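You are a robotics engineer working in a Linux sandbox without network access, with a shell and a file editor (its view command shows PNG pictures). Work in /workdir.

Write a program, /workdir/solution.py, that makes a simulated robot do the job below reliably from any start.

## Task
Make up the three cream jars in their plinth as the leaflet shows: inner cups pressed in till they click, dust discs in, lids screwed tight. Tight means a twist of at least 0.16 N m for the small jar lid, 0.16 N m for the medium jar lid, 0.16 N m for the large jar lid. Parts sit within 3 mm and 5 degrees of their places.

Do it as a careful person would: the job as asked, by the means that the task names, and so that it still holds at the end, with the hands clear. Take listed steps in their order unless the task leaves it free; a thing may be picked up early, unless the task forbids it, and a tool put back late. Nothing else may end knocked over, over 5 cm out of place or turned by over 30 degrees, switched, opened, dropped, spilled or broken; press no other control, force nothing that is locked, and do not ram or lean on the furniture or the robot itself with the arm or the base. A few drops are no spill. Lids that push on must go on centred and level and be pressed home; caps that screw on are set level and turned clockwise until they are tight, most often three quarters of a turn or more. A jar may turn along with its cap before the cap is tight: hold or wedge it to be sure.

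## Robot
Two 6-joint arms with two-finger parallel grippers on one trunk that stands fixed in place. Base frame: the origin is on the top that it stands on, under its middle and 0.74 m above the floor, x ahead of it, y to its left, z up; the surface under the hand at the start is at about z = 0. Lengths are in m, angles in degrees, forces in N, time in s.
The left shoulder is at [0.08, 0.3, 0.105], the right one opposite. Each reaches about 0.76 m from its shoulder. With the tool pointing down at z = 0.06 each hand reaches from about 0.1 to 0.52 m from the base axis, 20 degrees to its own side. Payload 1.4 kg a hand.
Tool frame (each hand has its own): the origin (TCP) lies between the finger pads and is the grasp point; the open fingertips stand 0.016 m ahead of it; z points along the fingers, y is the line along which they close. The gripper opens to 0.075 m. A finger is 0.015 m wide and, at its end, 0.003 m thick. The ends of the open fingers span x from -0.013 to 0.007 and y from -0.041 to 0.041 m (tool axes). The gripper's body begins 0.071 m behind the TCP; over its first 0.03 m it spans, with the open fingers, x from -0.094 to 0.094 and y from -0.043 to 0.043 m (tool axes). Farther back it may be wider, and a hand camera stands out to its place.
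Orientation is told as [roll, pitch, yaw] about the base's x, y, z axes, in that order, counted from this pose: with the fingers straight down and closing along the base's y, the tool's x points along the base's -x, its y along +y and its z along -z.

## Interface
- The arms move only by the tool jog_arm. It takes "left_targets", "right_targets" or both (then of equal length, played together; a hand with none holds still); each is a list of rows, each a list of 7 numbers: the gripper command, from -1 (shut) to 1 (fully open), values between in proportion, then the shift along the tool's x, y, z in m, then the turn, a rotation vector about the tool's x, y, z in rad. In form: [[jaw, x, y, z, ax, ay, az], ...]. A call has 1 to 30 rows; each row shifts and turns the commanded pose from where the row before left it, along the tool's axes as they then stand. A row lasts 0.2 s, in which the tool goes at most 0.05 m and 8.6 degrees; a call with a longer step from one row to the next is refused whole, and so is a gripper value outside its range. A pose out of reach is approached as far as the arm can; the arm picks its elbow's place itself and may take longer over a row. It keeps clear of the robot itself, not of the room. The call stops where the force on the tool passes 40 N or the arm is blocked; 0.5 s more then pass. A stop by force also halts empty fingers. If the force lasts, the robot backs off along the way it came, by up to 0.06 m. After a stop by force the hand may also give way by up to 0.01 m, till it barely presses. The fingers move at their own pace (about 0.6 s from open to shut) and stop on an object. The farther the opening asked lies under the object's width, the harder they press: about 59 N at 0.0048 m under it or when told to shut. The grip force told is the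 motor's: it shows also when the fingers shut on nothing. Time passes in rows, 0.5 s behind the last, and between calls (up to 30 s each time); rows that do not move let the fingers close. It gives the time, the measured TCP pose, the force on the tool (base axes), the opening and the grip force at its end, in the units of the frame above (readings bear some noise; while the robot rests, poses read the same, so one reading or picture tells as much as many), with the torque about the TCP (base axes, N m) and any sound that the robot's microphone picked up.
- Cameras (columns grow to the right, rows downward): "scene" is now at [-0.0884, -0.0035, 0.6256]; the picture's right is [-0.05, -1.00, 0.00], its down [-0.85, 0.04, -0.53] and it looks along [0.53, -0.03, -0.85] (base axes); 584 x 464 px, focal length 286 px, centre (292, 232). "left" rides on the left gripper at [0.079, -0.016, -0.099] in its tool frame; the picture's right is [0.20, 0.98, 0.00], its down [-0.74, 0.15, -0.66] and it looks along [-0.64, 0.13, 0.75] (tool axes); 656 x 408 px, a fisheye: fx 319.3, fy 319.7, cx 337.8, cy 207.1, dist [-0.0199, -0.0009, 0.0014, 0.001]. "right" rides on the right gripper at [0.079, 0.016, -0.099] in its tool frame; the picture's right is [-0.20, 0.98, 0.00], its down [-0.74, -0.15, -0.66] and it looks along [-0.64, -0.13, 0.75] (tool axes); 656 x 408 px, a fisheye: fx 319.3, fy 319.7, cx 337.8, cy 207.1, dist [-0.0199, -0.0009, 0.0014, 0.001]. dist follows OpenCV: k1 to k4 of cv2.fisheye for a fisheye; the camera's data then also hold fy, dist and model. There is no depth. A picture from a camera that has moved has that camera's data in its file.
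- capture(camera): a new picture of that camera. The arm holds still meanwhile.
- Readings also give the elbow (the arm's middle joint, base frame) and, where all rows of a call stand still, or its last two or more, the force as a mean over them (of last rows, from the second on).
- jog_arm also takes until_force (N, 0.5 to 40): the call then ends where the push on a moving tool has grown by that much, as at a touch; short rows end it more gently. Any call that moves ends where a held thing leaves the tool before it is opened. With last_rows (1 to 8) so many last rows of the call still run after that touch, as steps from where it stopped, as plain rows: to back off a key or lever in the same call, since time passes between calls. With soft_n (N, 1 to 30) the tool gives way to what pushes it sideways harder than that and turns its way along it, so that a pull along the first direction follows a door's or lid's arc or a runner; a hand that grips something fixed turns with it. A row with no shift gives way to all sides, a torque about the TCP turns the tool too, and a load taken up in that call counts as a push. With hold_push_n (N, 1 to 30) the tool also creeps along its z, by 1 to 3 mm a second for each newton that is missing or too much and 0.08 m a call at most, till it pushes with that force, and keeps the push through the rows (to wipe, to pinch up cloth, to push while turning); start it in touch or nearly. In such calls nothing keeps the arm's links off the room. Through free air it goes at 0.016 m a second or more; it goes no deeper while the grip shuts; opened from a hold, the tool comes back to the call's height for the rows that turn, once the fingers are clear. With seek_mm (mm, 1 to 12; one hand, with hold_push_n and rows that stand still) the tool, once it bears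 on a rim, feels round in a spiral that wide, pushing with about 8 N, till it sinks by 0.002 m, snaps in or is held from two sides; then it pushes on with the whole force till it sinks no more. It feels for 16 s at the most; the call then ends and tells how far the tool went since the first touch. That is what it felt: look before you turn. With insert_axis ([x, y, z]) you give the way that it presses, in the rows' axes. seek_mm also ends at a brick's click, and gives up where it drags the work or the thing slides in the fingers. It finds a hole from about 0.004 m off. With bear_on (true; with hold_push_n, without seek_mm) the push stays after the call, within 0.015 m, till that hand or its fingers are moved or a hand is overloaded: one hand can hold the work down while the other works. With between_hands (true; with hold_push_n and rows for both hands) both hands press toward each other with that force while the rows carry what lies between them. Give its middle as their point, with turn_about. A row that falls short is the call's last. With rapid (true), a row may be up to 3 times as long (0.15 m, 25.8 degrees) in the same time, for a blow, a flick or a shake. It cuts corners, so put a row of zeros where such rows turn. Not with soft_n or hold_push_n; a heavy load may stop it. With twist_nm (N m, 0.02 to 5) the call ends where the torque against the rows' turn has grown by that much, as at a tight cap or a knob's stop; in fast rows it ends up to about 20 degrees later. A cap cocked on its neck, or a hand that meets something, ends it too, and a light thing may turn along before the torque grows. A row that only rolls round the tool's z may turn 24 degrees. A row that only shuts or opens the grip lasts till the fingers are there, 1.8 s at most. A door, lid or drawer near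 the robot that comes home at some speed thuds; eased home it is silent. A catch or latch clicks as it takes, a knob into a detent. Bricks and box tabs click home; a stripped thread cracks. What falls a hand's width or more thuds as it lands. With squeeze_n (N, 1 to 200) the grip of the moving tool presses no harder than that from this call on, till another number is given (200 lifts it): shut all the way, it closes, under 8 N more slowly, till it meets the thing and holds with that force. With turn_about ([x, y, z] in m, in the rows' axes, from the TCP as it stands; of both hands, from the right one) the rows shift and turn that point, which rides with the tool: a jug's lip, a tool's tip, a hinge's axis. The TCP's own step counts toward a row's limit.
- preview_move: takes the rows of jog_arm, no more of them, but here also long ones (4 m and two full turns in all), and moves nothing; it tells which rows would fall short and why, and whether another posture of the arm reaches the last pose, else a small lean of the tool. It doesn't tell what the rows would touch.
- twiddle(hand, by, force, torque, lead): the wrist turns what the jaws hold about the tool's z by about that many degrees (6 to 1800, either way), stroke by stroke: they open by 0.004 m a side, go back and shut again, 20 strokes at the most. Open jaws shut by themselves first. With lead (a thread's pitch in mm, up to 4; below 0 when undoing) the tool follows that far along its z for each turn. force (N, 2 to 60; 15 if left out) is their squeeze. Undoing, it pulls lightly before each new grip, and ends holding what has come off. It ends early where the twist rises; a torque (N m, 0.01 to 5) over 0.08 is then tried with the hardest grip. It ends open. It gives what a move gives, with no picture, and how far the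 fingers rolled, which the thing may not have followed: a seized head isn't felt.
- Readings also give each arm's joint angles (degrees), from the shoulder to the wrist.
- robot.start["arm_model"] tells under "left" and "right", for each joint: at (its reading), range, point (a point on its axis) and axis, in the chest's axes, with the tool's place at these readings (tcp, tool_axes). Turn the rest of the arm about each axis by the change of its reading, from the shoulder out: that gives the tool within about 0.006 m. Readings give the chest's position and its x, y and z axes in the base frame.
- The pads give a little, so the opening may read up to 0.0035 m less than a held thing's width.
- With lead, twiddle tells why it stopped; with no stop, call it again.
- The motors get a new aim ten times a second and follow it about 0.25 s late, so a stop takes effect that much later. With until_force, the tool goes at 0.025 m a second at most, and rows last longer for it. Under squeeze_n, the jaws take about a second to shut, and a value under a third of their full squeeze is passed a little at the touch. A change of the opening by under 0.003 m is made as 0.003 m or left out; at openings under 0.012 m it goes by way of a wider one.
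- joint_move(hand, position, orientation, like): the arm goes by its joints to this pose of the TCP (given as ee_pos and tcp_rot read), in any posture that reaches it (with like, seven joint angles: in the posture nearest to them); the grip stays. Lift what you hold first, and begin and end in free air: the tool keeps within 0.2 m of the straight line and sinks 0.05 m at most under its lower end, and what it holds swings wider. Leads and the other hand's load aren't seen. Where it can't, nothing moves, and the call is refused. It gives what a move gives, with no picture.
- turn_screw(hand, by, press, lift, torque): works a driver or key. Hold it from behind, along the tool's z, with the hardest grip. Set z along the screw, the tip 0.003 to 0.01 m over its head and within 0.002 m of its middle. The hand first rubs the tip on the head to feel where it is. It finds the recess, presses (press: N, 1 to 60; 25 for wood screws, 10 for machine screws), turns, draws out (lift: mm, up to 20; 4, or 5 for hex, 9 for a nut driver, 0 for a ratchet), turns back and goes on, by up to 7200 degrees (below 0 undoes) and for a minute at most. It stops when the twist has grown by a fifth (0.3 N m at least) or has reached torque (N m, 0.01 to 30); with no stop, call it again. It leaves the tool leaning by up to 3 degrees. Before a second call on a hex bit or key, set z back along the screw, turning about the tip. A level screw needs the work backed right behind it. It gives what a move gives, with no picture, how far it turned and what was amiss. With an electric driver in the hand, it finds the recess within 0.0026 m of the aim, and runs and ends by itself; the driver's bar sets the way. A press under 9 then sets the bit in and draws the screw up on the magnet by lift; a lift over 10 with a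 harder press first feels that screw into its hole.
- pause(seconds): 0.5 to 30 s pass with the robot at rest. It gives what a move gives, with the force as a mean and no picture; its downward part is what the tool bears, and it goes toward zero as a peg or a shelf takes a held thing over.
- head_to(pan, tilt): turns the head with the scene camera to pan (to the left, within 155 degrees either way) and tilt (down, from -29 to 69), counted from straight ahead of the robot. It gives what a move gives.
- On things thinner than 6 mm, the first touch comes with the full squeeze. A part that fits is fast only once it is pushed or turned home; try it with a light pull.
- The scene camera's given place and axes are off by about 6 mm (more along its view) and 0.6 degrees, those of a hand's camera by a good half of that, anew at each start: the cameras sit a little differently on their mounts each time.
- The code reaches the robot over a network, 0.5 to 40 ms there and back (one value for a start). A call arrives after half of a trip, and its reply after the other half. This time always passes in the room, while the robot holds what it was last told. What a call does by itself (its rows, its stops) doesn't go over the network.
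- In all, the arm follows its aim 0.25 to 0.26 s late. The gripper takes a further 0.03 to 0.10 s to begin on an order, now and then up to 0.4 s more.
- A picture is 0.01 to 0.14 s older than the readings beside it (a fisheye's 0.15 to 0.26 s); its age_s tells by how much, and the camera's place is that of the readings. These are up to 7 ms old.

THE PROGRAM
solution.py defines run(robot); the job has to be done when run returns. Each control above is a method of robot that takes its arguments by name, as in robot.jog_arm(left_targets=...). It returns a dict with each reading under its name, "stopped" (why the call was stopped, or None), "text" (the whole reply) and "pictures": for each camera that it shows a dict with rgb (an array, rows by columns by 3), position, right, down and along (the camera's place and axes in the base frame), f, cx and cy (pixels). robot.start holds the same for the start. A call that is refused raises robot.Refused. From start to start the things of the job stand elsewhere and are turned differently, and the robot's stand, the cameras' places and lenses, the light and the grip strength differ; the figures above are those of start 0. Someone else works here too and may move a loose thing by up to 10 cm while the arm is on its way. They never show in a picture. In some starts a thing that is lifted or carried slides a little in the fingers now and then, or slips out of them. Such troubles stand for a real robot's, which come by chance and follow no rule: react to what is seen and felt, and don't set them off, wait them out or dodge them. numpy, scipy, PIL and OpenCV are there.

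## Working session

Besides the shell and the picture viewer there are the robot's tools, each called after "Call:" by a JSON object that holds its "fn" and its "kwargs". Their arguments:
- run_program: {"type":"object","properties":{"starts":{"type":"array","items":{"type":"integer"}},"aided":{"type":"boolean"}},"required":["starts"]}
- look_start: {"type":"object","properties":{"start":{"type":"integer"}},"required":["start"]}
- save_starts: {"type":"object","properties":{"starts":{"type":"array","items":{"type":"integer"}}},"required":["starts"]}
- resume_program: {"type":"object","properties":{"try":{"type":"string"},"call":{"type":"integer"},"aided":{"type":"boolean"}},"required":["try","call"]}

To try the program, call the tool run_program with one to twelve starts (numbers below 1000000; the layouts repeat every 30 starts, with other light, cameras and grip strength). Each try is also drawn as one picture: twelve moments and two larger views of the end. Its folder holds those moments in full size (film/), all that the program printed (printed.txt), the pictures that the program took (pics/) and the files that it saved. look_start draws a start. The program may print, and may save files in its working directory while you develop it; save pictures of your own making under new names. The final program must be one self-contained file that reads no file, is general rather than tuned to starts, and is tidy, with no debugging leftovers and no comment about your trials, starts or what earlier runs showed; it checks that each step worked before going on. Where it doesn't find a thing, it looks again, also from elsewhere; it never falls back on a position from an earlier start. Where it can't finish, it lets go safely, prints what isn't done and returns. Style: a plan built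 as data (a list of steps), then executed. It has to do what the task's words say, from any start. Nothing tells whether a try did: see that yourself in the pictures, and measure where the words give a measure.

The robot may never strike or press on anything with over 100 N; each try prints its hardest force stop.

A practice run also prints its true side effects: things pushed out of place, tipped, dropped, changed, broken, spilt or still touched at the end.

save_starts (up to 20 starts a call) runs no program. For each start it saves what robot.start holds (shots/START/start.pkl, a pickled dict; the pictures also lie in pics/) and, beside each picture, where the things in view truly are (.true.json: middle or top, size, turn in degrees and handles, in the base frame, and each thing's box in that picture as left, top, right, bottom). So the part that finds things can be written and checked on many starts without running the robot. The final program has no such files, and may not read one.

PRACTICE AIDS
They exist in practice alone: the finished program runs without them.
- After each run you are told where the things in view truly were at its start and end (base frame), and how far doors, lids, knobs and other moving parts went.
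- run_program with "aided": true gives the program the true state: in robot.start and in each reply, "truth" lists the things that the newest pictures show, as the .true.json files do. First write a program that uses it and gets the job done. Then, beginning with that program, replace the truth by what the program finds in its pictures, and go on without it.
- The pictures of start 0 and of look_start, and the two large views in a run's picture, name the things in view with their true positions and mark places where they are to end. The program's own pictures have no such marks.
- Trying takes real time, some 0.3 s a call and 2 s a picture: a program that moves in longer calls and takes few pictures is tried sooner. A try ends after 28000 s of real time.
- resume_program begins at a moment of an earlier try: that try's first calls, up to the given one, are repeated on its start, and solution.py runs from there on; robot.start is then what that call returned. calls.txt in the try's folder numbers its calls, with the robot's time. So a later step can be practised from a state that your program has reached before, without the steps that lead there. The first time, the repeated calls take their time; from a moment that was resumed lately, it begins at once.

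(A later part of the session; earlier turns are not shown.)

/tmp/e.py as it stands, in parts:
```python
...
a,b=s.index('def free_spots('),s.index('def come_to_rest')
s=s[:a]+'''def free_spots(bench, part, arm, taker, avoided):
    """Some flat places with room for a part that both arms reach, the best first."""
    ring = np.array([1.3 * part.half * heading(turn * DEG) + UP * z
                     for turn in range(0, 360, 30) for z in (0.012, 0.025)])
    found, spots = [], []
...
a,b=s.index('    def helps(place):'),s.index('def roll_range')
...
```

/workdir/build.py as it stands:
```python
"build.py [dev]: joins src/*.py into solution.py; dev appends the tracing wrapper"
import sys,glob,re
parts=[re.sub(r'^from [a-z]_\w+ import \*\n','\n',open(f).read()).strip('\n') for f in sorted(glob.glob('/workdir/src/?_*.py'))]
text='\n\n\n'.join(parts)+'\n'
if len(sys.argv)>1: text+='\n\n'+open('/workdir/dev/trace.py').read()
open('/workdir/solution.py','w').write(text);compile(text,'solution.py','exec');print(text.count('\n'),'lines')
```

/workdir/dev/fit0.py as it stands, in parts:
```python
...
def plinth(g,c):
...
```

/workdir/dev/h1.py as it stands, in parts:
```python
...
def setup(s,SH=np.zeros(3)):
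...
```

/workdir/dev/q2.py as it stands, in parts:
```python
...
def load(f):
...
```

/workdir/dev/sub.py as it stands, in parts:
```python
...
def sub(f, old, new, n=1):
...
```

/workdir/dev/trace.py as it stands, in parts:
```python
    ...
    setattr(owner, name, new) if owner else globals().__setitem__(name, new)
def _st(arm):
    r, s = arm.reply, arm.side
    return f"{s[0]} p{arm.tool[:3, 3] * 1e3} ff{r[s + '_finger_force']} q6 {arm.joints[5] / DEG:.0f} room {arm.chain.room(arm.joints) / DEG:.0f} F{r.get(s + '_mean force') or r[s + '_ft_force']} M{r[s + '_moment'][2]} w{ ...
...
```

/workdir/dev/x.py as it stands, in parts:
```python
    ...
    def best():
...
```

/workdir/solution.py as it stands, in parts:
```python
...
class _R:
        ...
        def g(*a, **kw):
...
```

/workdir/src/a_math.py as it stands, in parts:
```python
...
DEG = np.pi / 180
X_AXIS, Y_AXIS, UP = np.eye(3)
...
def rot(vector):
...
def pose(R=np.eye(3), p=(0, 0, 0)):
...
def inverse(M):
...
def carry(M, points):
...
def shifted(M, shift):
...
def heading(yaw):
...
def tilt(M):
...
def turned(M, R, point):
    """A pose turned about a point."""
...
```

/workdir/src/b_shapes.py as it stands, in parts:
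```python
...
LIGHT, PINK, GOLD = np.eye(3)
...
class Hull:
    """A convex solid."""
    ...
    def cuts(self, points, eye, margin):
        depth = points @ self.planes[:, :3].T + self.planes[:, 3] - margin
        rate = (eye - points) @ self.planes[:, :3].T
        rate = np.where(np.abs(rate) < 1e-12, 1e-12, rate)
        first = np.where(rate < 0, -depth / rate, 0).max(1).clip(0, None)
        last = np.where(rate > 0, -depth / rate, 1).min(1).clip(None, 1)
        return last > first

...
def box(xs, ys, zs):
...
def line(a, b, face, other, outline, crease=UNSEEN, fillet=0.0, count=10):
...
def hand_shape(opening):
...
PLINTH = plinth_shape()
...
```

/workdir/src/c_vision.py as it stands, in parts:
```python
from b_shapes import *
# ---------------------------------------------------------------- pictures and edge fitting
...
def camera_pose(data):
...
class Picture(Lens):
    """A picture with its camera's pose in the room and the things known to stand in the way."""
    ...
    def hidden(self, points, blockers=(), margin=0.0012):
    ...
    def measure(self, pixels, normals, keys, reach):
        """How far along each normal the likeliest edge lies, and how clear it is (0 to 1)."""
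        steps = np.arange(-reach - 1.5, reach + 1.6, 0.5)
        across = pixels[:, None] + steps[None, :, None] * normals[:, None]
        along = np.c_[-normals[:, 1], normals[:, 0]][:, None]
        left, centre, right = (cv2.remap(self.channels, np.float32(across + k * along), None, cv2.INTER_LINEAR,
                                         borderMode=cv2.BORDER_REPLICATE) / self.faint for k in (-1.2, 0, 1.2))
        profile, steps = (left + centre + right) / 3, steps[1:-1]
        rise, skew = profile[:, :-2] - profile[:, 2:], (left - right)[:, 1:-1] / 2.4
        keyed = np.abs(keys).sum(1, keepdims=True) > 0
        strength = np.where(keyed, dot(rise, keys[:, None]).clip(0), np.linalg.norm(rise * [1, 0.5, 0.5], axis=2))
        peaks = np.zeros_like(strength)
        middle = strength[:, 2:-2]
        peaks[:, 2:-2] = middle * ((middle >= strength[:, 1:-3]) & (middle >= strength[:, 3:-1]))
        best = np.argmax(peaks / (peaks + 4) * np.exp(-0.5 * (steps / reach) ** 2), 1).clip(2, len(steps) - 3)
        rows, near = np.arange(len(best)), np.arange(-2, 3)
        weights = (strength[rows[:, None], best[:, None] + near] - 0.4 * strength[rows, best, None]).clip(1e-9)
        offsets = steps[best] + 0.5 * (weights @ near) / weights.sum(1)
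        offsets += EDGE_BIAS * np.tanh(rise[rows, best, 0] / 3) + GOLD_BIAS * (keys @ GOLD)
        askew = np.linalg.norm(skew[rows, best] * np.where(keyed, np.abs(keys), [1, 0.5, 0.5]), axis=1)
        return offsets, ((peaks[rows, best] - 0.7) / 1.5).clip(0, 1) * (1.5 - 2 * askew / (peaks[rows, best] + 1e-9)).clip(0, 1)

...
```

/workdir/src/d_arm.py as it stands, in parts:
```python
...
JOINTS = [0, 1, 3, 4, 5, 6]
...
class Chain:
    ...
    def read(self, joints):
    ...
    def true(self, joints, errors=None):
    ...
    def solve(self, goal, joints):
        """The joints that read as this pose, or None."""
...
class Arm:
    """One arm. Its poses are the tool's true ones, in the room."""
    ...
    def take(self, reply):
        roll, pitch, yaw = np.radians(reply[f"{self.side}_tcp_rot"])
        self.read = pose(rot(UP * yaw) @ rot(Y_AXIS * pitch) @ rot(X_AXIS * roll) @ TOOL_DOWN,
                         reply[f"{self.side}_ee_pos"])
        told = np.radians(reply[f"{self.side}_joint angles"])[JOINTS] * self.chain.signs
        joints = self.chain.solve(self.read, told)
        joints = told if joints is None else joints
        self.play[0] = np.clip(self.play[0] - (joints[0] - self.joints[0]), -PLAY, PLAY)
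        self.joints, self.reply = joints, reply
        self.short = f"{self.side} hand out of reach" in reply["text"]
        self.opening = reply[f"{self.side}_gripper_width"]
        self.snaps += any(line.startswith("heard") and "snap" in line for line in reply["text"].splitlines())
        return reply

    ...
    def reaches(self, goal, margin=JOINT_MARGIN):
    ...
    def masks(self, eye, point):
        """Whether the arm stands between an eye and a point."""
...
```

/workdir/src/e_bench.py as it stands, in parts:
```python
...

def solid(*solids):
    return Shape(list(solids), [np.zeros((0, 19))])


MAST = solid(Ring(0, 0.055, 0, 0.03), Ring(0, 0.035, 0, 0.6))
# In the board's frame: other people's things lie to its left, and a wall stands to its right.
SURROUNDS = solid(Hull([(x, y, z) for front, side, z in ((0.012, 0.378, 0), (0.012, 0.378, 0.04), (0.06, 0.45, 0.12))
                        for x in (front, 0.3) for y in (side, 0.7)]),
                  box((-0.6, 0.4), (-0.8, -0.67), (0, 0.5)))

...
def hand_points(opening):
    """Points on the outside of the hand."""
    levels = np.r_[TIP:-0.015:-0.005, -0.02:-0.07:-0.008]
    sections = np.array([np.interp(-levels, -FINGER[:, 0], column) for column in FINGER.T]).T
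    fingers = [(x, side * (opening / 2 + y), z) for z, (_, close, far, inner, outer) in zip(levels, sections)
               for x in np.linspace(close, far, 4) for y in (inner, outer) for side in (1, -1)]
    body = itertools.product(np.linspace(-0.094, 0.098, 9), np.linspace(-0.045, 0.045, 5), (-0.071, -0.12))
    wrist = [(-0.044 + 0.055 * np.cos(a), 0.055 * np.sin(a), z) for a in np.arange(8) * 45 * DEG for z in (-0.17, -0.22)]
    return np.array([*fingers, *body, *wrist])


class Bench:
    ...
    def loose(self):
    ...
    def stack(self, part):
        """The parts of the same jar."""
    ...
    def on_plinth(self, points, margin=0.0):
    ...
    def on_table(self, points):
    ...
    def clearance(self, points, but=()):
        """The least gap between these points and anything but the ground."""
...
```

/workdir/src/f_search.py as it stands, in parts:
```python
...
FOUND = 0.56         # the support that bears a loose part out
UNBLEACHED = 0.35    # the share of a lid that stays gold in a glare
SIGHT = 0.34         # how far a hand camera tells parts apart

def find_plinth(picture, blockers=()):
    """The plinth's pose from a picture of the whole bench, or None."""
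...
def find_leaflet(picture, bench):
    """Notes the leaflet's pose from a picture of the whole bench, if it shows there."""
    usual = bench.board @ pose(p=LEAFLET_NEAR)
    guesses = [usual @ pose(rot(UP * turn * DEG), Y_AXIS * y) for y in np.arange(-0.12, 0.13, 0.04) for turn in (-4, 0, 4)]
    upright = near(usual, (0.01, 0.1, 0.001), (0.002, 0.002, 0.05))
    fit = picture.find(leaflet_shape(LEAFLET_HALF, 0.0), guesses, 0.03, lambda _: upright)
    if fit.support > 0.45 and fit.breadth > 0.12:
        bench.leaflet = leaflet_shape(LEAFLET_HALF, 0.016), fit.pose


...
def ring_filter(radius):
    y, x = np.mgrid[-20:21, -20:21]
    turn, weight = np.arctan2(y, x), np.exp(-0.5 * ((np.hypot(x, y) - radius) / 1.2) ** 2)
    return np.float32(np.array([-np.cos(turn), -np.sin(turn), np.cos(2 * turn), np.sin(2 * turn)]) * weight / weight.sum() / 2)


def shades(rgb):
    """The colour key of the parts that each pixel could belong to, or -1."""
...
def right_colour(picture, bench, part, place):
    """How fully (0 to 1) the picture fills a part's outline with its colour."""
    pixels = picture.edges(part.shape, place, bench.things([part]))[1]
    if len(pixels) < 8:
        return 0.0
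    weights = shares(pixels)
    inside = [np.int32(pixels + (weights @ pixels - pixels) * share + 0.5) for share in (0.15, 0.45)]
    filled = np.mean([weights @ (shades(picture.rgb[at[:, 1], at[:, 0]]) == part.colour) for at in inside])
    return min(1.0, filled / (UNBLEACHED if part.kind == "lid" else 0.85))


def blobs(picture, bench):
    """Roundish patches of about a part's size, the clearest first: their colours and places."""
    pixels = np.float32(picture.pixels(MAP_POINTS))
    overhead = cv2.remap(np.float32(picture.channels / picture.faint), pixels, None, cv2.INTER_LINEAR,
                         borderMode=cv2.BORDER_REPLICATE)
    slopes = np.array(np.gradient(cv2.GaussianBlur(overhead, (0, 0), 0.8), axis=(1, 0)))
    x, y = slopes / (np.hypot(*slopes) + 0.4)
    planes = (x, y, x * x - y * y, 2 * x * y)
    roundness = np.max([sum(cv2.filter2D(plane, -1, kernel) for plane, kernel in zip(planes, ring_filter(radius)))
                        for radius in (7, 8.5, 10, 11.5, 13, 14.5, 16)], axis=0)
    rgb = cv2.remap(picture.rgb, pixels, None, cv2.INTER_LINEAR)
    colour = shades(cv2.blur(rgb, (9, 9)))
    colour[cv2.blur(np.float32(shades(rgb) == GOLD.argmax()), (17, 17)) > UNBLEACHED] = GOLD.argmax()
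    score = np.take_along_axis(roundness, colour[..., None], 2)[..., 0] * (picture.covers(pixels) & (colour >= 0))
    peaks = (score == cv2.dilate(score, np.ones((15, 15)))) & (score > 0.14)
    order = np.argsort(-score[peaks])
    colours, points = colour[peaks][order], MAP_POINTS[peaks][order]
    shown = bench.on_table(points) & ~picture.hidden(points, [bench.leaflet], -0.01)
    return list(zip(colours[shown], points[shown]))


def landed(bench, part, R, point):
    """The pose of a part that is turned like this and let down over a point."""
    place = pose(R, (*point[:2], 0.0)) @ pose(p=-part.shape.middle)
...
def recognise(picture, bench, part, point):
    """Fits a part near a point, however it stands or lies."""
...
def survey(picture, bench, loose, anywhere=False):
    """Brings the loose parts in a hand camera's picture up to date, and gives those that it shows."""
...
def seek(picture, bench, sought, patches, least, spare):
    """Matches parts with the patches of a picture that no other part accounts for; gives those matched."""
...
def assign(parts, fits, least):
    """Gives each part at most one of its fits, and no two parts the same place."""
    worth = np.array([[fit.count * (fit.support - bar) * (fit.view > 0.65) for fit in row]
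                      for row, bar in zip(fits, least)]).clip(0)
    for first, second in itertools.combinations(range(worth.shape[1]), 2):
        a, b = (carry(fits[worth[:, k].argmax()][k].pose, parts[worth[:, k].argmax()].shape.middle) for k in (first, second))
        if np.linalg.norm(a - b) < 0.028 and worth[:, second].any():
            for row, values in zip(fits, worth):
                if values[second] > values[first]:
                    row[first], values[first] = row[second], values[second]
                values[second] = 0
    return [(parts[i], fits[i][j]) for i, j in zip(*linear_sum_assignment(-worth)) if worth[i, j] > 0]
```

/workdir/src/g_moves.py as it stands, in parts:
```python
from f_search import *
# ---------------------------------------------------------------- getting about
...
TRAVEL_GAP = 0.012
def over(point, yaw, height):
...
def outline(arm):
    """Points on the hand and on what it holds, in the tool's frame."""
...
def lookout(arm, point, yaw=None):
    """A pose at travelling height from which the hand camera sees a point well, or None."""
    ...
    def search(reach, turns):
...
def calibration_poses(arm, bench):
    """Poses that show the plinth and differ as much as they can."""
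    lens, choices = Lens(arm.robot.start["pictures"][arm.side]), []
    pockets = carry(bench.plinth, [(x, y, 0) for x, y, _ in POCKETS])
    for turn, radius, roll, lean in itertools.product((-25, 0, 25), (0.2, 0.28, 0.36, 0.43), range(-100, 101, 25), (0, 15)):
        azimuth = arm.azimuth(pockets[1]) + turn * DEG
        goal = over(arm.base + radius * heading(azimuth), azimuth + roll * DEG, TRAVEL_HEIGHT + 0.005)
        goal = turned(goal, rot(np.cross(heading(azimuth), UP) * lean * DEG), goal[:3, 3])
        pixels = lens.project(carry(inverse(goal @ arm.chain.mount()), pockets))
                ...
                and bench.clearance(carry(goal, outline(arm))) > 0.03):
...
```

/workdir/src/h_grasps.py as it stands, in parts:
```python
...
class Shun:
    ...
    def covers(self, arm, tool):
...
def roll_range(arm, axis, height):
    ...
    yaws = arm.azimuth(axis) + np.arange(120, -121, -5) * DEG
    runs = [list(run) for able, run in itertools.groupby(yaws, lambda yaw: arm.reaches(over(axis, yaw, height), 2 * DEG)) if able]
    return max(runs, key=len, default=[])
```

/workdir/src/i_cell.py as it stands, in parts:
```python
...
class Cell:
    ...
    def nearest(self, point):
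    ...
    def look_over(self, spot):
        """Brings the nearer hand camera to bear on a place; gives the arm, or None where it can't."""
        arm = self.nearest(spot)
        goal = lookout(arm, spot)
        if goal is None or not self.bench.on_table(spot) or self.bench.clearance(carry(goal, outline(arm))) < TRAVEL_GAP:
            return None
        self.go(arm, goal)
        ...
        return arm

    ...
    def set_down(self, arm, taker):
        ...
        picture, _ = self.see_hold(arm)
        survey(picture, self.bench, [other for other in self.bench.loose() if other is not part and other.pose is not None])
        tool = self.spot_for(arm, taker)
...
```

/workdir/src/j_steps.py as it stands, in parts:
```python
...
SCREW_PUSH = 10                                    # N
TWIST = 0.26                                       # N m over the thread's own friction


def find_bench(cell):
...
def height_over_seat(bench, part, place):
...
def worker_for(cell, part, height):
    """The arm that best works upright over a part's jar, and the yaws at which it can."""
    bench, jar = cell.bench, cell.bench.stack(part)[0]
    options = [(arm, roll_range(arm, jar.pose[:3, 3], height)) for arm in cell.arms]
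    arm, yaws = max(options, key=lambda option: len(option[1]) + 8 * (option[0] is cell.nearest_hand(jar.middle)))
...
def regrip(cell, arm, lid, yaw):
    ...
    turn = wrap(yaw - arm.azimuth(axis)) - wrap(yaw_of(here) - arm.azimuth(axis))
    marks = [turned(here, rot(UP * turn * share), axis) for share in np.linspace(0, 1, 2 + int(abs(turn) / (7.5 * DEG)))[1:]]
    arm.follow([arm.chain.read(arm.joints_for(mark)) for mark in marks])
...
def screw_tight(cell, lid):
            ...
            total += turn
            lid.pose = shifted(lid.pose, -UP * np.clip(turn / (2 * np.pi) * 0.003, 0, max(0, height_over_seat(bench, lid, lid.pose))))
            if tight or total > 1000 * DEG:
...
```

View /tmp/m.png

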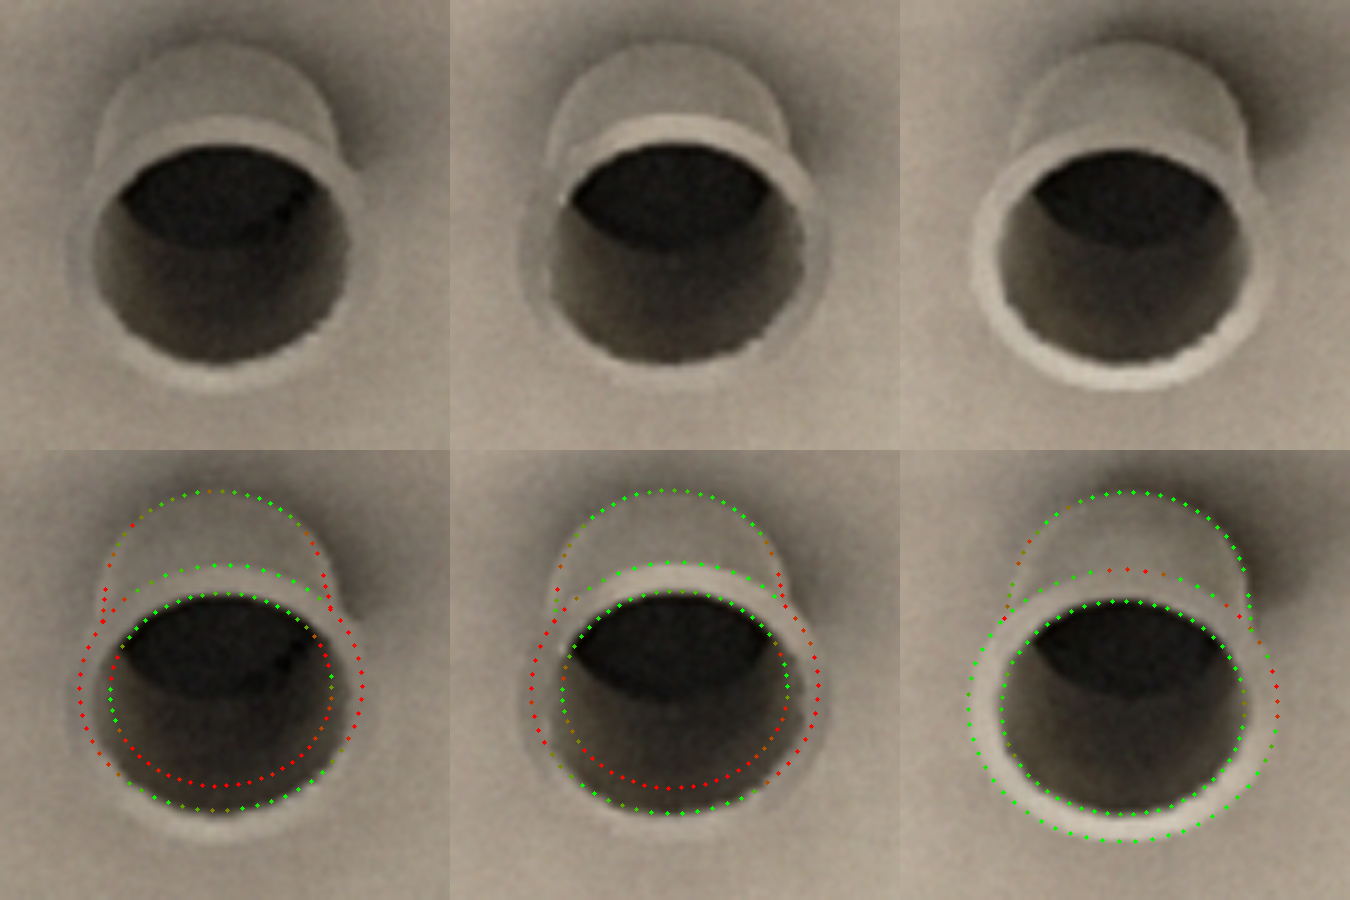

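```bash
cd /workdir && cat dev/v2.py; echo ------; cat dev/v1.py; ls shots | wc -l; cat dev/sub.py; cat dev/stats.py
```

```text
from lib0 import *
d=pickle.load(open('../runs/006_start11/log.pkl','rb'))
th={t['name']:t for t in d['start']['truth']}
rows=[]
for kind in ['outer jar','inner cup','dust disc','jar lid']:
    ims=[]
    for e in d['log']:
        if kind in e['tag']:
            p=e['pic'];X=app(inv(camT(p)),th[e['tag']]['centre']);u=proj(p,X);h=int(320*(th[e['tag']]['size'][0]*.8+.01)/np.linalg.norm(X))
            im=cv2.getRectSubPix(np.ascontiguousarray(p['rgb'][...,::-1]),(2*h,2*h),(float(u[0]),float(u[1])))
            ims.append((np.linalg.norm(X),cv2.resize(im,(380,380),interpolation=cv2.INTER_CUBIC)[::-1,::-1]))
    ims.sort(key=lambda a:a[0]);rows.append(np.hstack([a[1] for a in ims[:5]]))
cv2.imwrite('/tmp/a.png',np.vstack(rows))
J_=[e for e in d['log'] if e['tag']=='jaw'];print([e['w'] for e in J_])
cv2.imwrite('/tmp/b.png',np.vstack([np.hstack([(255*(e['pic']['rgb'][...,::-1]/255)**.6).astype(np.uint8) for e in J_[i:i+6:2]]) for i in (0,8)]))
------
from lib0 import *
d=pickle.load(open('../runs/005_start1/log.pkl','rb'))
pl=np.array([.343,.045,0])
ims=[]
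for e in d['log'][2::9]:
    p=e['pic'];im=np.ascontiguousarray(p['rgb'][...,::-1]);C=inv(camT(p))
    cs=np.array([[1,1],[1,-1],[-1,-1],[-1,1],[1,1]])*[.044,.128]
    for a,b in zip(cs,cs[1:]):
        X=np.c_[np.linspace(a,b,30),np.full(30,.032)]+pl
        for u in proj(p,app(C,X)): cv2.circle(im,(int(u[0]),int(u[1])),1,(0,0,255),-1)
    ims.append(im)
cv2.imwrite('/tmp/a.png',np.vstack([np.hstack(ims[:3]),np.hstack(ims[3:6])]))
cv2.imwrite('/tmp/b.png',cv2.resize(d['scene']['pictures']['scene']['rgb'][...,::-1],None,fx=2,fy=2,interpolation=cv2.INTER_CUBIC))
30
import re
def sub(f, old, new, n=1):
    p='/workdir/src/'+f.removesuffix('.py')+'.py'; s=open(p).read()
    assert s.count(old)>=1, (f, old)
    assert n!=1 or s.count(old)==1, (f, old, s.count(old))
    open(p,'w').write(s.replace(old,new))
"stats.py batch: figures from a batch's logs"
import sys,glob,re,collections,numpy as np
np.set_printoptions(precision=1,suppress=True,linewidth=200)
low=collections.defaultdict(list); seat=collections.defaultdict(list); other=collections.Counter(); push=[]
for f in sorted(glob.glob(f'/workdir/runs/{sys.argv[1]}_start*/log.txt')):
    L=open(f).read().split('\n'); n=0; step=''; last=None
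    for l in L:
        if ' STEP ' in l: step=l.split('STEP ')[1]; n=0
        if m:=re.search(r'lower (True|False) (\w+)',l):
            n+=1
            if m[1]=='True': low[m[2]].append(n); n=0
        if m:=re.search(r'seated (\w+) (?:\[(.*?)\] h(\S+) t(\S+)|None None) s([\d.]+)',l):
            key=m[1]+('*' if step.startswith(('press','screw')) else '')
            seat[key].append([np.hypot(*map(float,m[2].split())),float(m[3]),float(m[4]),float(m[5])] if m[2] else None)
        if m:=re.search(r'push (\d+)',l): last=int(m[1])
        if 'heard: snap' in l: push.append(re.search(r"hold_push_n': (\d+)",l)[1] if 'hold_push' in l else '-')
        for k in ('PLINTH MOVED','DISALLOWED','MADE ROOM','grip False','poise False','set down','unsettled','heard: thud','crack'):
            other[k]+=k in l
        if m:=re.search(r'(\w+) TROUBLE (.*)',l): other[m[1]+': '+m[2]]+=1
for k,v in low.items(): print('lower',k,dict(sorted(collections.Counter(v).items())))
for k,v in seat.items():
    a=np.array([x for x in v if x]); print('seat',k,'none',sum(x is None for x in v),'of',len(v),'| off,h,tilt min',a[:,:3].min(0),'mean',a[:,:3].mean(0),'max',a[:,:3].max(0),'support min %.2f'%a[:,3].min())
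print('clicks',collections.Counter(push)); print({k:v for k,v in other.items() if v})
```

```bash
cd /workdir && cat > dev/q3.py <<'EOF'
"scene search on the saved starts, against the truth"
import sys;A=sys.argv;sys.argv=['x','99','0']
exec(open('/workdir/dev/h1.py').read())
import collections
C=collections.Counter()
for s in range(int(A[1]),30,2):
    cell=setup(s); b=cell.bench; true={p:p.middle for p in b.parts.values() if p.pose is not None}
    d=cell.robot.start['pictures']['scene']; pic=Picture(d,camera_pose(d))
    pic.camera=b.plinth@inverse(find_plinth(pic))@pic.camera
    for p in b.parts.values(): p.pose=None; p.sure=False
    bl=[(c,p) for c,p in blobs(pic,b) if not b.on_plinth(p,-0.004) and not any(a.masks(pic.camera[:3,3],p) for a in cell.arms)]
    seek(pic,b,b.loose(),bl,0.35,8); out=[]
    for p,t in true.items():
        k='none' if p.pose is None else 'ok' if np.linalg.norm((p.middle-t)[:2])<.025 else 'wrong'
        if k!='ok' and (any(a.masks(pic.camera[:3,3],t) for a in cell.arms) or pic.hidden(t[None],[(hand_shape(.075),a.tool) for a in cell.arms],.02)[0]): k+='-masked'
        C[p.kind,k]+=1
        if k in('none','wrong'): out.append(f'{p.name} {k}')
    print(s,sum(c==0 for c,_ in bl),out,flush=True)
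print(sorted(C.items()))
EOF
export OMP_NUM_THREADS=1; (python3 dev/q3.py 0 > /tmp/a0 & python3 dev/q3.py 1 > /tmp/a1; wait); cat /tmp/a0 /tmp/a1
```

```text
0 113 []
2 141 []
4 112 []
6 155 []
8 151 []
10 131 []
12 150 []
14 142 []
16 147 []
18 140 []
20 180 []
22 158 []
24 135 []
26 133 []
28 129 ['medium inner cup wrong', 'large inner cup wrong']
[(('cup', 'ok'), 43), (('cup', 'wrong'), 2), (('disc', 'ok'), 45), (('jar', 'none-masked'), 3), (('jar', 'ok'), 42), (('lid', 'none-masked'), 6), (('lid', 'ok'), 38), (('lid', 'wrong-masked'), 1)]
1 140 []
3 119 []
5 182 []
7 200 []
9 142 ['medium jar lid none']
11 131 []
13 161 []
15 166 []
17 115 []
19 120 []
21 161 []
23 169 []
25 153 ['large jar lid none']
27 161 []
29 144 []
[(('cup', 'ok'), 45), (('disc', 'ok'), 45), (('jar', 'none-masked'), 3), (('jar', 'ok'), 41), (('jar', 'wrong-masked'), 1), (('lid', 'none'), 2), (('lid', 'none-masked'), 1), (('lid', 'ok'), 39), (('lid', 'wrong-masked'), 3)]
```

```bash
cd /workdir && python3 - <<'EOF'
exec(open('/workdir/dev/sub.py').read())
sub('f_search','''UNBLEACHED = 0.35    # the share of a lid that stays gold in a glare
''','''# The share of a part that shows its colour even so: a glare bleaches a lid, a cup's bore may lie in the dark.
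FILLED = {"jar": 0.85, "cup": 0.55, "disc": 0.85, "lid": 0.35}
''')
sub('f_search','''    return min(1.0, filled / (UNBLEACHED if part.kind == "lid" else 0.85))''','''    return min(1.0, filled / FILLED[part.kind])''')
sub('f_search','''    slopes = np.array(np.gradient(cv2.GaussianBlur(overhead, (0, 0), 0.8), axis=(1, 0)))
    x, y = slopes / (np.hypot(*slopes) + 0.4)
    planes = (x, y, x * x - y * y, 2 * x * y)
    roundness = np.max([sum(cv2.filter2D(plane, -1, kernel) for plane, kernel in zip(planes, ring_filter(radius)))
                        for radius in (7, 8.5, 10, 11.5, 13, 14.5, 16)], axis=0)
    rgb = cv2.remap(picture.rgb, pixels, None, cv2.INTER_LINEAR)
    colour = shades(cv2.blur(rgb, (9, 9)))
    colour[cv2.blur(np.float32(shades(rgb) == GOLD.argmax()), (17, 17)) > UNBLEACHED] = GOLD.argmax()
    score = np.take_along_axis(roundness, colour[..., None], 2)[..., 0] * (picture.covers(pixels) & (colour >= 0))
''','''    rgb = cv2.remap(picture.rgb, pixels, None, cv2.INTER_LINEAR)
    colour, shade = shades(cv2.blur(rgb, (9, 9))), shades(rgb)
    colour[cv2.blur(np.float32(shade == GOLD.argmax()), (17, 17)) > FILLED["lid"]] = GOLD.argmax()
    hollow = (colour < 0) & (cv2.blur(np.float32(shade == LIGHT.argmax()), (29, 29)) > 0.6)
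    colour[hollow] = LIGHT.argmax()
    slopes = np.array(np.gradient(cv2.GaussianBlur(overhead, (0, 0), 0.8), axis=(1, 0)))
    x, y = slopes / (np.hypot(*slopes) + 0.4)
    planes, sign, roundness = (x, y, x * x - y * y, 2 * x * y), np.where(hollow, -1, 1)[..., None], 0.0
    for radius in (7, 8.5, 10, 11.5, 13, 14.5, 16):
        terms = [cv2.filter2D(plane, -1, kernel) for plane, kernel in zip(planes, ring_filter(radius))]
        roundness = np.maximum(roundness, sign * sum(terms[:2]) + sum(terms[2:]))
    score = np.take_along_axis(roundness, colour[..., None], 2)[..., 0] * (picture.covers(pixels) & (colour >= 0))
''')
EOF
export OMP_NUM_THREADS=1; python3 dev/q2.py;  (python3 dev/q3.py 0 > /tmp/a0 & python3 dev/q3.py 1 > /tmp/a1; wait); cat /tmp/a0 /tmp/a1 | grep -v '\[\]$'
```

```text
416_left [  52. -132.   25.] [3.7 2.8 2.4] [(np.int64(0), array([  48., -134.,   25.]))]
   0.46589318664061075 63 0.13545422927041978 0.9517180160407207 [  49.3 -133.9  -15.1] 0.7776253878636887
483_left [  52. -130.   25.] [3.7 2.8 2.4] [(np.int64(0), array([  48., -134.,   25.]))]
   0.545867009131336 75 0.1801702147053443 0.9632829421657507 [  49.3 -132.7  -13. ] 0.9323115318181967
550_left [  50. -130.   25.] [3.7 2.8 2.4] [(np.int64(0), array([  48., -134.,   25.]))]
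   0.8385623444609065 119 0.3686316048187342 2.9287610561744244 [  53.5 -126.6    7.6] 1.0
28 143 ['medium inner cup wrong', 'large inner cup wrong']
[(('cup', 'ok'), 43), (('cup', 'wrong'), 2), (('disc', 'ok'), 45), (('jar', 'none-masked'), 3), (('jar', 'ok'), 42), (('lid', 'none-masked'), 6), (('lid', 'ok'), 38), (('lid', 'wrong-masked'), 1)]
9 166 ['medium jar lid none']
25 170 ['large jar lid none']
[(('cup', 'ok'), 45), (('disc', 'ok'), 45), (('jar', 'none-masked'), 3), (('jar', 'ok'), 41), (('jar', 'wrong-masked'), 1), (('lid', 'none'), 2), (('lid', 'none-masked'), 1), (('lid', 'ok'), 39), (('lid', 'wrong-masked'), 3)]
```

```bash
cd /workdir && cat >> dev/q2.py <<'EOF'
for f in ('416_left','483_left','550_left'):
    d=load(f'runs/027_start43/pics/{f}.png'); pic=Picture(d,shifted(camera_pose(d),-UP*.0076))
    for p in b.parts.values(): p.pose=None; p.sure=False
    r=recognise(pic,b,cup,np.array([.053,-.126,.025])); print(f,r.support,r.count,r.pose[:3,3]*1e3,right_colour(pic,b,cup,r.pose))
    print([(p.name,p.middle*1e3) for p in survey(pic,b,[p for p in b.loose() if p.kind=='cup' and p.size<2])])
EOF
OMP_NUM_THREADS=1 python3 dev/q2.py | tail -6
```

```text
416_left 0.6206389454050495 91 [  54.  -125.6    1.1] 0.9925728481548387
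[('small inner cup', array([ 192.6, -136.3,   27.2])), ('medium inner cup', array([  54.2, -125.8,   20. ]))]
483_left 0.7549436777744136 105 [  52.5 -126.5   -0.5] 1.0
[('small inner cup', array([ 191.8, -136.9,   26.6])), ('medium inner cup', array([  53.1, -125.8,   19.2]))]
550_left 0.8400940549438054 120 [  53.5 -126.6    0.1] 1.0
[('small inner cup', array([ 194.7, -136.9,   26.6])), ('medium inner cup', array([  54. , -125.7,   19.8]))]
```

```bash
cd /workdir && cat >> dev/q2.py <<'EOF'
for k in (('cup',0),('disc',0)):
    p=b.parts[k]
    for q in b.parts.values(): q.pose=None
    r=recognise(pic,b,p,np.array([.194,-.137,.025])); print(p.name,r.support,r.count,r.evidence,tilt(r.pose)/DEG,r.pose[:3,3]*1e3,right_colour(pic,b,p,r.pose))
print([(p.name,p.middle*1e3) for p in survey(pic,b,[p for p in b.loose() if p.kind in('cup','disc') and p.size<2])])
EOF
OMP_NUM_THREADS=1 python3 dev/q2.py | tail -3
```

```text
small inner cup 0.570124317471209 61 33.4034749993833 176.55508182181794 [ 194.6 -135.8   43.9] 1.0
small dust disc 0.9351972631117463 98 93.92556449924724 2.2430233376280118 [ 206.3 -151.1    6.5] 1.0
[('small dust disc', array([ 206.4, -150.9,   14.4]))]
```

```bash
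cd /workdir && python3 build.py && awk 'length>120{print FILENAME":"FNR": "length}' src/*.py; python3 - <<'EOF'
import ast,collections,builtins
src=open('/workdir/solution.py').read(); T=ast.parse(src)
loads=collections.Counter(n.id for n in ast.walk(T) if isinstance(n,ast.Name) and isinstance(n.ctx,ast.Load))
attrs=collections.Counter(n.attr for n in ast.walk(T) if isinstance(n,ast.Attribute) and isinstance(n.ctx,ast.Load))
glob=set()
for n in T.body:
    names=[n.name] if isinstance(n,(ast.FunctionDef,ast.ClassDef)) else [m.id for t in getattr(n,'targets',[]) for m in ast.walk(t) if isinstance(m,ast.Name)] + [a.asname or a.name for a in getattr(n,'names',[])]
    for k in names:
        if k in glob: print('twice',k)
        glob.add(k)
        if not loads[k]: print('unused',k)
    if isinstance(n,ast.ClassDef):
        for m in n.body:
            if isinstance(m,ast.FunctionDef) and not attrs[m.name] and m.name[0]!='_': print('unused method',n.name,m.name)
for a in {n.attr for n in ast.walk(T) if isinstance(n,ast.Attribute) and isinstance(n.ctx,ast.Store)}:
    if not attrs[a]: print('unread attr',a)
for f in ast.walk(T):
    if isinstance(f,ast.FunctionDef):
        st={n.id for n in ast.walk(f) if isinstance(n,ast.Name) and isinstance(n.ctx,ast.Store)}|{a.arg for g in ast.walk(f) if isinstance(g,(ast.FunctionDef,ast.Lambda)) for a in g.args.args+[x for x in (g.args.vararg,g.args.kwarg) if x]}
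        ld={n.id for n in ast.walk(f) if isinstance(n,ast.Name) and isinstance(n.ctx,ast.Load)}
        if st-ld-{'_','self'}: print(f.name,'unused local',st-ld-{'_','self'})
        if st&glob: print(f.name,'shadows',st&glob)
EOF
```

```text
2216 lines
src/c_vision.py:118: 128
src/e_bench.py:54: 121
src/f_search.py:27: 123
src/f_search.py:42: 127
src/f_search.py:204: 125
src/g_moves.py:234: 124
src/h_grasps.py:199: 130
src/i_cell.py:61: 121
src/i_cell.py:213: 124
src/j_steps.py:213: 125
src/j_steps.py:243: 134
unread attr reply
edge shadows {'outline'}
line shadows {'outline'}
circle shadows {'outline'}
square shadows {'outline'}
posts shadows {'outline'}
roll_range shadows {'run'}
worker_for unused local {'bench'}
cuts shadows {'depth'}
__init__ shadows {'solid'}
gap shadows {'solid'}
hides shadows {'solid'}
contour shadows {'outline'}
measure shadows {'near'}
take shadows {'line'}
```

```bash
cd /workdir && python3 - <<'EOF'
exec(open('/workdir/dev/sub.py').read())
import re
sub('c_vision','''        return offsets, ((peaks[rows, best] - 0.7) / 1.5).clip(0, 1) * (1.5 - 2 * askew / (peaks[rows, best] + 1e-9)).clip(0, 1)''',
'''        peak = peaks[rows, best]
        return offsets, ((peak - 0.7) / 1.5).clip(0, 1) * (1.5 - 2 * askew / (peak + 1e-9)).clip(0, 1)''')
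sub('c_vision','''        rows, near = np.arange(len(best)), np.arange(-2, 3)
        weights = (strength[rows[:, None], best[:, None] + near] - 0.4 * strength[rows, best, None]).clip(1e-9)
        offsets = steps[best] + 0.5 * (weights @ near) / weights.sum(1)''','''        rows, beside = np.arange(len(best)), np.arange(-2, 3)
        weights = (strength[rows[:, None], best[:, None] + beside] - 0.4 * strength[rows, best, None]).clip(1e-9)
        offsets = steps[best] + 0.5 * (weights @ beside) / weights.sum(1)''')
sub('e_bench','''    wrist = [(-0.044 + 0.055 * np.cos(a), 0.055 * np.sin(a), z) for a in np.arange(8) * 45 * DEG for z in (-0.17, -0.22)]''',
'''    wrist = [0.055 * heading(turn * DEG) + (-0.044, 0, z) for turn in range(0, 360, 45) for z in (-0.17, -0.22)]''')
sub('f_search','''    guesses = [usual @ pose(rot(UP * turn * DEG), Y_AXIS * y) for y in np.arange(-0.12, 0.13, 0.04) for turn in (-4, 0, 4)]''',
'''    guesses = [usual @ pose(rot(UP * turn * DEG), Y_AXIS * y)
               for y in np.arange(-0.12, 0.13, 0.04) for turn in (-4, 0, 4)]''')
sub('f_search','''    return np.float32(np.array([-np.cos(turn), -np.sin(turn), np.cos(2 * turn), np.sin(2 * turn)]) * weight / weight.sum() / 2)''',
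'''    waves = np.array([-np.cos(turn), -np.sin(turn), np.cos(2 * turn), np.sin(2 * turn)])
    return np.float32(waves * weight / weight.sum() / 2)''')
sub('f_search','''        a, b = (carry(fits[worth[:, k].argmax()][k].pose, parts[worth[:, k].argmax()].shape.middle) for k in (first, second))''',
'''        best = worth.argmax(0)
        a, b = (carry(fits[best[k]][k].pose, parts[best[k]].shape.middle) for k in (first, second))''')
sub('g_moves','''    for turn, radius, roll, lean in itertools.product((-25, 0, 25), (0.2, 0.28, 0.36, 0.43), range(-100, 101, 25), (0, 15)):''',
'''    grid = itertools.product((-25, 0, 25), (0.2, 0.28, 0.36, 0.43), range(-100, 101, 25), (0, 15))
    for turn, radius, roll, lean in grid:''')
sub('h_grasps','''    runs = [list(run) for able, run in itertools.groupby(yaws, lambda yaw: arm.reaches(over(axis, yaw, height), 2 * DEG)) if able]
    return max(runs, key=len, default=[])''','''    groups = itertools.groupby(yaws, lambda yaw: arm.reaches(over(axis, yaw, height), 2 * DEG))
    return max((list(group) for able, group in groups if able), key=len, default=[])''')
sub('i_cell','''        arm = self.nearest(spot)
        goal = lookout(arm, spot)
        if goal is None or not self.bench.on_table(spot) or self.bench.clearance(carry(goal, outline(arm))) < TRAVEL_GAP:
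            return None''','''        arm = self.nearest(spot)
        goal = lookout(arm, spot) if self.bench.on_table(spot) else None
        if goal is None or self.bench.clearance(carry(goal, outline(arm))) < TRAVEL_GAP:
            return None''')
sub('i_cell','''        survey(picture, self.bench, [other for other in self.bench.loose() if other is not part and other.pose is not None])''',
'''        survey(picture, self.bench, [other for other in self.bench.loose() if other.pose is not None])''')
sub('j_steps','''    marks = [turned(here, rot(UP * turn * share), axis) for share in np.linspace(0, 1, 2 + int(abs(turn) / (7.5 * DEG)))[1:]]''',
'''    stages = np.linspace(0, turn, 2 + int(abs(turn) / (7.5 * DEG)))[1:]
    marks = [turned(here, rot(UP * stage), axis) for stage in stages]''')
sub('j_steps','''            lid.pose = shifted(lid.pose, -UP * np.clip(turn / (2 * np.pi) * 0.003, 0, max(0, height_over_seat(bench, lid, lid.pose))))''',
'''            sunk = min(THREAD_PITCH * turn / (2 * np.pi), height_over_seat(bench, lid, lid.pose))
            lid.pose = shifted(lid.pose, -UP * max(0, sunk))''')
sub('j_steps','''TWIST = 0.26                                       # N m over the thread's own friction
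''','''TWIST = 0.26                                       # N m over the thread's own friction
THREAD_PITCH = 0.003
''')
sub('j_steps','''    bench, jar = cell.bench, cell.bench.stack(part)[0]
    options = [(arm, roll_range''','''    jar = cell.bench.stack(part)[0]
    options = [(arm, roll_range''')
sub('d_arm','''        self.joints, self.reply = joints, reply
''','''        self.joints = joints
''')
sub('d_arm','''        self.snaps += any(line.startswith("heard") and "snap" in line for line in reply["text"].splitlines())''',
'''        self.snaps += any(told.startswith("heard") and "snap" in told for told in reply["text"].splitlines())''')
sub('d_arm','''        told = np.radians(reply[f"{self.side}_joint angles"])[JOINTS] * self.chain.signs
        joints = self.chain.solve(self.read, told)
        joints = told if joints is None else joints''','''        rounded = np.radians(reply[f"{self.side}_joint angles"])[JOINTS] * self.chain.signs
        joints = self.chain.solve(self.read, rounded)
        joints = rounded if joints is None else joints''')
# names that shadowed others
for f in ('g_moves','i_cell'):
    p=f'/workdir/src/{f}.py'; s=open(p).read(); open(p,'w').write(re.sub(r'\boutline\(','hand_and_load(',s))
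sub('e_bench','def solid(*solids):','def obstacle(*solids):'); sub('e_bench','MAST = solid(','MAST = obstacle(')
sub('e_bench','''SURROUNDS = solid(Hull([(x, y, z) for front, side, z in ((0.012, 0.378, 0), (0.012, 0.378, 0.04), (0.06, 0.45, 0.12))
                        for x in (front, 0.3) for y in (side, 0.7)]),
                  box((-0.6, 0.4), (-0.8, -0.67), (0, 0.5)))''','''SURROUNDS = obstacle(
    Hull([(x, y, z) for front, side, z in ((0.012, 0.378, 0), (0.012, 0.378, 0.04), (0.06, 0.45, 0.12))
          for x in (front, 0.3) for y in (side, 0.7)]),
    box((-0.6, 0.4), (-0.8, -0.67), (0, 0.5)))''')
sub('b_shapes','''        depth = points @ self.planes''','''        beyond = points @ self.planes''')
sub('b_shapes','-depth / rate','-beyond / rate',2)
EOF
python3 - <<'EOF'
p='/workdir/dev/trace.py'; s=open(p).read()
s=s.replace("def _st(arm):","_take = Arm.take\ndef _tk(a, r): a.reply = r; return _take(a, r)\nArm.take = _tk\ndef _st(arm):")
open(p,'w').write(s)
EOF
python3 build.py; awk 'length>120{print FILENAME":"FNR": "length}' src/*.py; grep -n "solid(\|outline(" src/*.py dev/h1.py dev/trace.py | head
```

```text
2225 lines
```

```bash
cd /workdir && for b in 022 023 024 025 026 027; do echo == $b $(ls -d runs/${b}_* | wc -l); cat runs/${b}_*/printed.txt | grep -v "^calls\|All three" | sed -E 's/(small|medium|large) //' | cut -c1-110 | sort | uniq -c | sort -rn | head -12; done; python3 dev/stats.py 027
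```

```text
== 022 1
      1 {'stopped': None, 'time': 551.6, 'left_ee_pos': [0.1619, 0.4765, 0.1511], 'left_tcp_rot': [1.8, -1.4, 62.5], '
      1 time: 551.6
      1 right_tcp_rot: [3.2, -29.0, 31.4]
      1 right_moment: [-0.03, 0.05, -0.02]
      1 right_joint angles: [37.2, 63.0, 0.0, 1.8, 86.0, 89.6, 5.1]
      1 right_gripper_width: 0.0024
      1 right_ft_force: [-2.9, -1.7, -2.4]
      1 right_finger_force: 21.8
      1 right_elbow: [0.263, -0.1459, 0.2249]
      1 right_ee_pos: [0.4794, 0.0248, 0.1521]
      1 right joints allow a turn about the tool's z of: [10.0, -20.0]
      1 right hand out of reach, approached as far as the arm can: row 1 (row 1: joint 3, 4 at its end (1 is at the sh
== 023 1
      1 392 right hand would fall short: row 7, 8, 9, 10, 11, 12, 13, 14, 15, 16, 17, 18, 19, 20, 21, 22, 23, 24, 25, 
== 024 1
      1 0.075 1 ['17 0.005 m a', '15 0.012 m a', '14 0.004 m a', '18 0.006 m a', '18 0.005 m a', '18 0.008 m a', '16 0
      1 0.075 -0.5 ['17 0.005 m a', '15 0.012 m a', '14 0.004 m a', '18 0.006 m a', '18 0.005 m a', '18 0.009 m a', '1
      1 0.02 1 ['19 0.011 m a', '15 0.012 m a', '19 0.013 m a', '21 0.008 m a', '18 0.006 m a', '21 0.011 m a', '17 0.
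      1 0.02 -0.5 ['19 0.011 m a', '15 0.012 m a', '19 0.013 m a', '21 0.008 m a', '18 0.006 m a', '21 0.011 m a', '17
== 025 1
      1 700 right hand would fall short: row 2, 3, 4 (row 2: the arm would meet the robot's body; short by 0.121 m and
== 026 12
      6 put in the outer jar: there is no free place to put it down
      2 press the inner cup home: it has not clicked home
      1 put on the jar lid: the fingers met something on the way down
      1 put on the jar lid: it slipped out of the fingers
      1 put on the jar lid: it is never where it was seen
      1 put in the outer jar: it slipped out of the fingers
      1 Not done: put in the outer jar; put in the large inner cup; press the large inner cup home; put in the large d
== 027 12
      4 put in the outer jar: it slipped out of the fingers
      1 put on the jar lid: it has slid askew in the fingers
      1 put in the inner cup: it is nowhere to be seen
      1 put in the dust disc: it has slid askew in the fingers
lower jar {1: 33, 2: 2, 3: 1}
lower cup {1: 36}
lower disc {1: 30, 2: 4, 3: 2}
lower lid {1: 31, 2: 5}
seat jar none 0 of 36 | off,h,tilt min [ 0.2 -1.1  0.1] mean [ 0.8 -0.1  0.5] max [1.8 1.7 1.4] support min 0.67
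seat cup none 0 of 36 | off,h,tilt min [0.1 0.2 0.1] mean [0.6 1.4 0.4] max [1.2 2.5 1.3] support min 0.79
seat cup* none 0 of 36 | off,h,tilt min [ 0.1 -2.3  0.1] mean [0.6 0.3 0.6] max [2.  1.5 2.3] support min 0.81
seat disc none 0 of 36 | off,h,tilt min [ 0.1 -1.5  0.1] mean [0.9 0.9 1.2] max [2.5 3.  4. ] support min 0.56
seat lid none 0 of 36 | off,h,tilt min [0.3 0.4 0.1] mean [1.2 2.7 0.8] max [3.5 4.8 1.9] support min 0.48
seat lid* none 0 of 36 | off,h,tilt min [ 0.1 -1.3  0. ] mean [0.6 0.3 0.4] max [2.8 1.5 1.2] support min 0.66
clicks Counter({'24': 25, '28': 11})
{'PLINTH MOVED': 2, 'DISALLOWED': 1, 'grip False': 2, 'poise False': 4, 'set down': 39, 'unsettled': 54, 'lose: it slipped out of the fingers': 4, 'take: it slipped out of the fingers': 4, 'line_up: it has slid askew in the fingers': 2}
```

```bash
cd /workdir && grep -n -B6 -A8 "PLINTH MOVED" runs/027_*/log.txt | cut -c6-230
```

```text
027_start26/log.txt-370-813 983   choose medium jar lid [ 363.  -224.    23.1] t1 ['left'] ('right', 'pitch 0', 0.068)
027_start26/log.txt-371-818 987    plinth s0.71/33 views 23 [-0.5 -1.1  1.1 -0.1  0.2  0.1]
027_start26/log.txt-372-818 987   poise True medium jar lid [ 362.4 -224.7   23. ] t0 s0.86/78  TRUE [ 350. -236.   21.] t0 y86.0 [0.008, 0.033]
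027_start26/log.txt-373-821 992   shut r p[ 359.9 -225.2   32.1] ff31.9 q6 4 room 30 F[0.18, -0.02, 0.07] M0.0 w49.1
027_start26/log.txt-374-825 995    plinth s0.72/33 views 23 [-0.2 -0.8  0.4 -0.   0.2  0.2]
027_start26/log.txt-375-825 995   grip True s0.77/56 [-1.8  0.3 21.1] [-0.1  0.4] w49.1
027_start26/log.txt:376:830 1001   PLINTH MOVED [347.1  58.1  32. ] 0.5179359573799359
027_start26/log.txt-377-830 1001    plinth s0.63/47 views 23 [ 0.1 -0.1 -6.9 -0.5 -0.4  0. ]
027_start26/log.txt-378-830 1001   grip True s0.82/60 [-2.2  0.3 21.7] [ 0.5 -0.6] w49.1
027_start26/log.txt-379-830 1001   survey [] none []
027_start26/log.txt-380-838 1008   released r p[174.2 -31.3  64.2] ff0.0 q6 -4 room 22 F[-0.2, -0.2, -1.2] M0.0 w65.9
027_start26/log.txt-381-838 1008   set down r p[174.2 -31.3  64.2] ff0.0 q6 -4 room 22 F[-0.2, -0.2, -1.2] M0.0 w65.9
027_start26/log.txt-382-838 1008   choose medium jar lid [176.  -30.7  12.5] t0 ['left'] ('left', 'pitch 0', 0.068)
027_start26/log.txt-383-843 1021    plinth s0.55/93 views 24 [-5.5 -0.6 -2.7 -0.6 -0.2 -0. ]
027_start26/log.txt-384-843 1021   survey ['mlid'] none []
027_start26/log.txt-385-843 1021   choose medium jar lid [171.5 -33.3   9.6] t0 ['left'] ('left', 'pitch 0', 0.068)
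027_start26/log.txt:386:848 1025   PLINTH MOVED [356.  59.  32.] 0.3920739990092374
027_start26/log.txt-387-848 1025    plinth s0.59/55 views 24 [-0.   0.  -0.1 -0.1 -0.   0. ]
027_start26/log.txt-388-848 1025   poise True medium jar lid [178.3 -32.   12.6] t1 s0.85/79  TRUE [164. -45.  13.] t0 y132.0 [0.0, 0.025]
027_start26/log.txt-389-855 1032   shut l p[178.9 -32.4  24.5] ff32.1 q6 -3 room 24 F[0.44, -1.05, -0.18] M0.02 w49.1
027_start26/log.txt-390-858 1035    plinth s0.59/55 views 24 [ 1.3  0.4 -0.7 -0.2 -0.1  0.1]
027_start26/log.txt-391-858 1035   grip True s0.69/52 [ 1.  -0.1 23.3] [-0.2  1.9] w49.1
027_start26/log.txt-392-863 1044    plinth s0.62/56 views 24 [ 0.6  0.5 -0.8 -0.6  0.3  0.4]
027_start26/log.txt-393-863 1044   grip True s0.69/52 [ 0.3 -0.2 23.7] [1.3 1.6] w49.1
027_start26/log.txt-394-863 1044   jar s0.94/21 [-0.1  0.9  0.  -0.   0.   0.2]
```

```bash
cd /workdir && python3 - <<'EOF'
import glob,re,numpy as np
np.set_printoptions(precision=1,suppress=True,linewidth=200)
R=[]
for f in glob.glob('runs/02[67]_*/log.txt'):
    for l in open(f):
        m=re.search(r'^(\d+) \d+ +plinth s([\d.]+)/(\d+) views (\d+) \[(.*)\]',l)
        if m and int(m[4])>=8: R.append((f[5:-8],int(m[1]),float(m[2]),int(m[3]),np.array(m[5].split(),float)))
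A=np.abs([r[4] for r in R]); print(len(R)); 
for q in (50,90,99,99.9,100): print(q,np.percentile(A,q,axis=0))
for r in R:
    if abs(r[4][2])>3.5 or np.hypot(*r[4][:2])>4.5: print(r)
EOF
grep -c "PLINTH MOVED" runs/02[0-7]_*/log.txt | grep -v ":0"
```

```text
2057
50 [0.3 0.3 0.4 0.1 0.1 0.1]
90 [1.  0.9 1.  0.3 0.4 0.3]
99 [1.9 1.8 1.8 0.6 0.7 0.7]
99.9 [4.6 4.3 6.8 0.9 1.  1. ]
100 [5.5 6.5 8.8 1.4 1.2 1.3]
('027_start14', 671, 0.64, 64, array([ 0.7,  1.8, -3.9, -0.3,  0. ,  0.1]))
('027_start14', 742, 0.62, 33, array([-2.5, -3.1, -8.8,  0.6,  0.3,  0.9]))
('026_start15', 793, 0.51, 49, array([ 5.1,  1.1, -2.6,  0.1, -0.4,  0.2]))
('027_start26', 830, 0.63, 47, array([ 0.1, -0.1, -6.9, -0.5, -0.4,  0. ]))
('027_start26', 843, 0.55, 93, array([-5.5, -0.6, -2.7, -0.6, -0.2, -0. ]))
('026_start24', 510, 0.5, 83, array([ 0.3, -3.4, -4.5, -0.7,  0.2,  0. ]))
('027_start13', 941, 0.48, 54, array([ 1.3,  6.5, -1.2,  0.1,  0.1, -0.1]))
('027_start27', 468, 0.52, 38, array([ 0. ,  2. , -3.8,  0.2, -0.1, -0.2]))
('027_start27', 475, 0.46, 54, array([ 1. ,  4.6, -8.3,  0.5, -0.1, -0.3]))
('026_start14', 736, 0.64, 63, array([ 1.2,  1.8, -4.5, -0.3,  0. ,  0.1]))
('026_start4', 305, 0.52, 81, array([-4.7, -0.9,  2.4,  0. , -0.6, -1.3]))
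runs/021_start19/log.txt:2
runs/027_start26/log.txt:2
```

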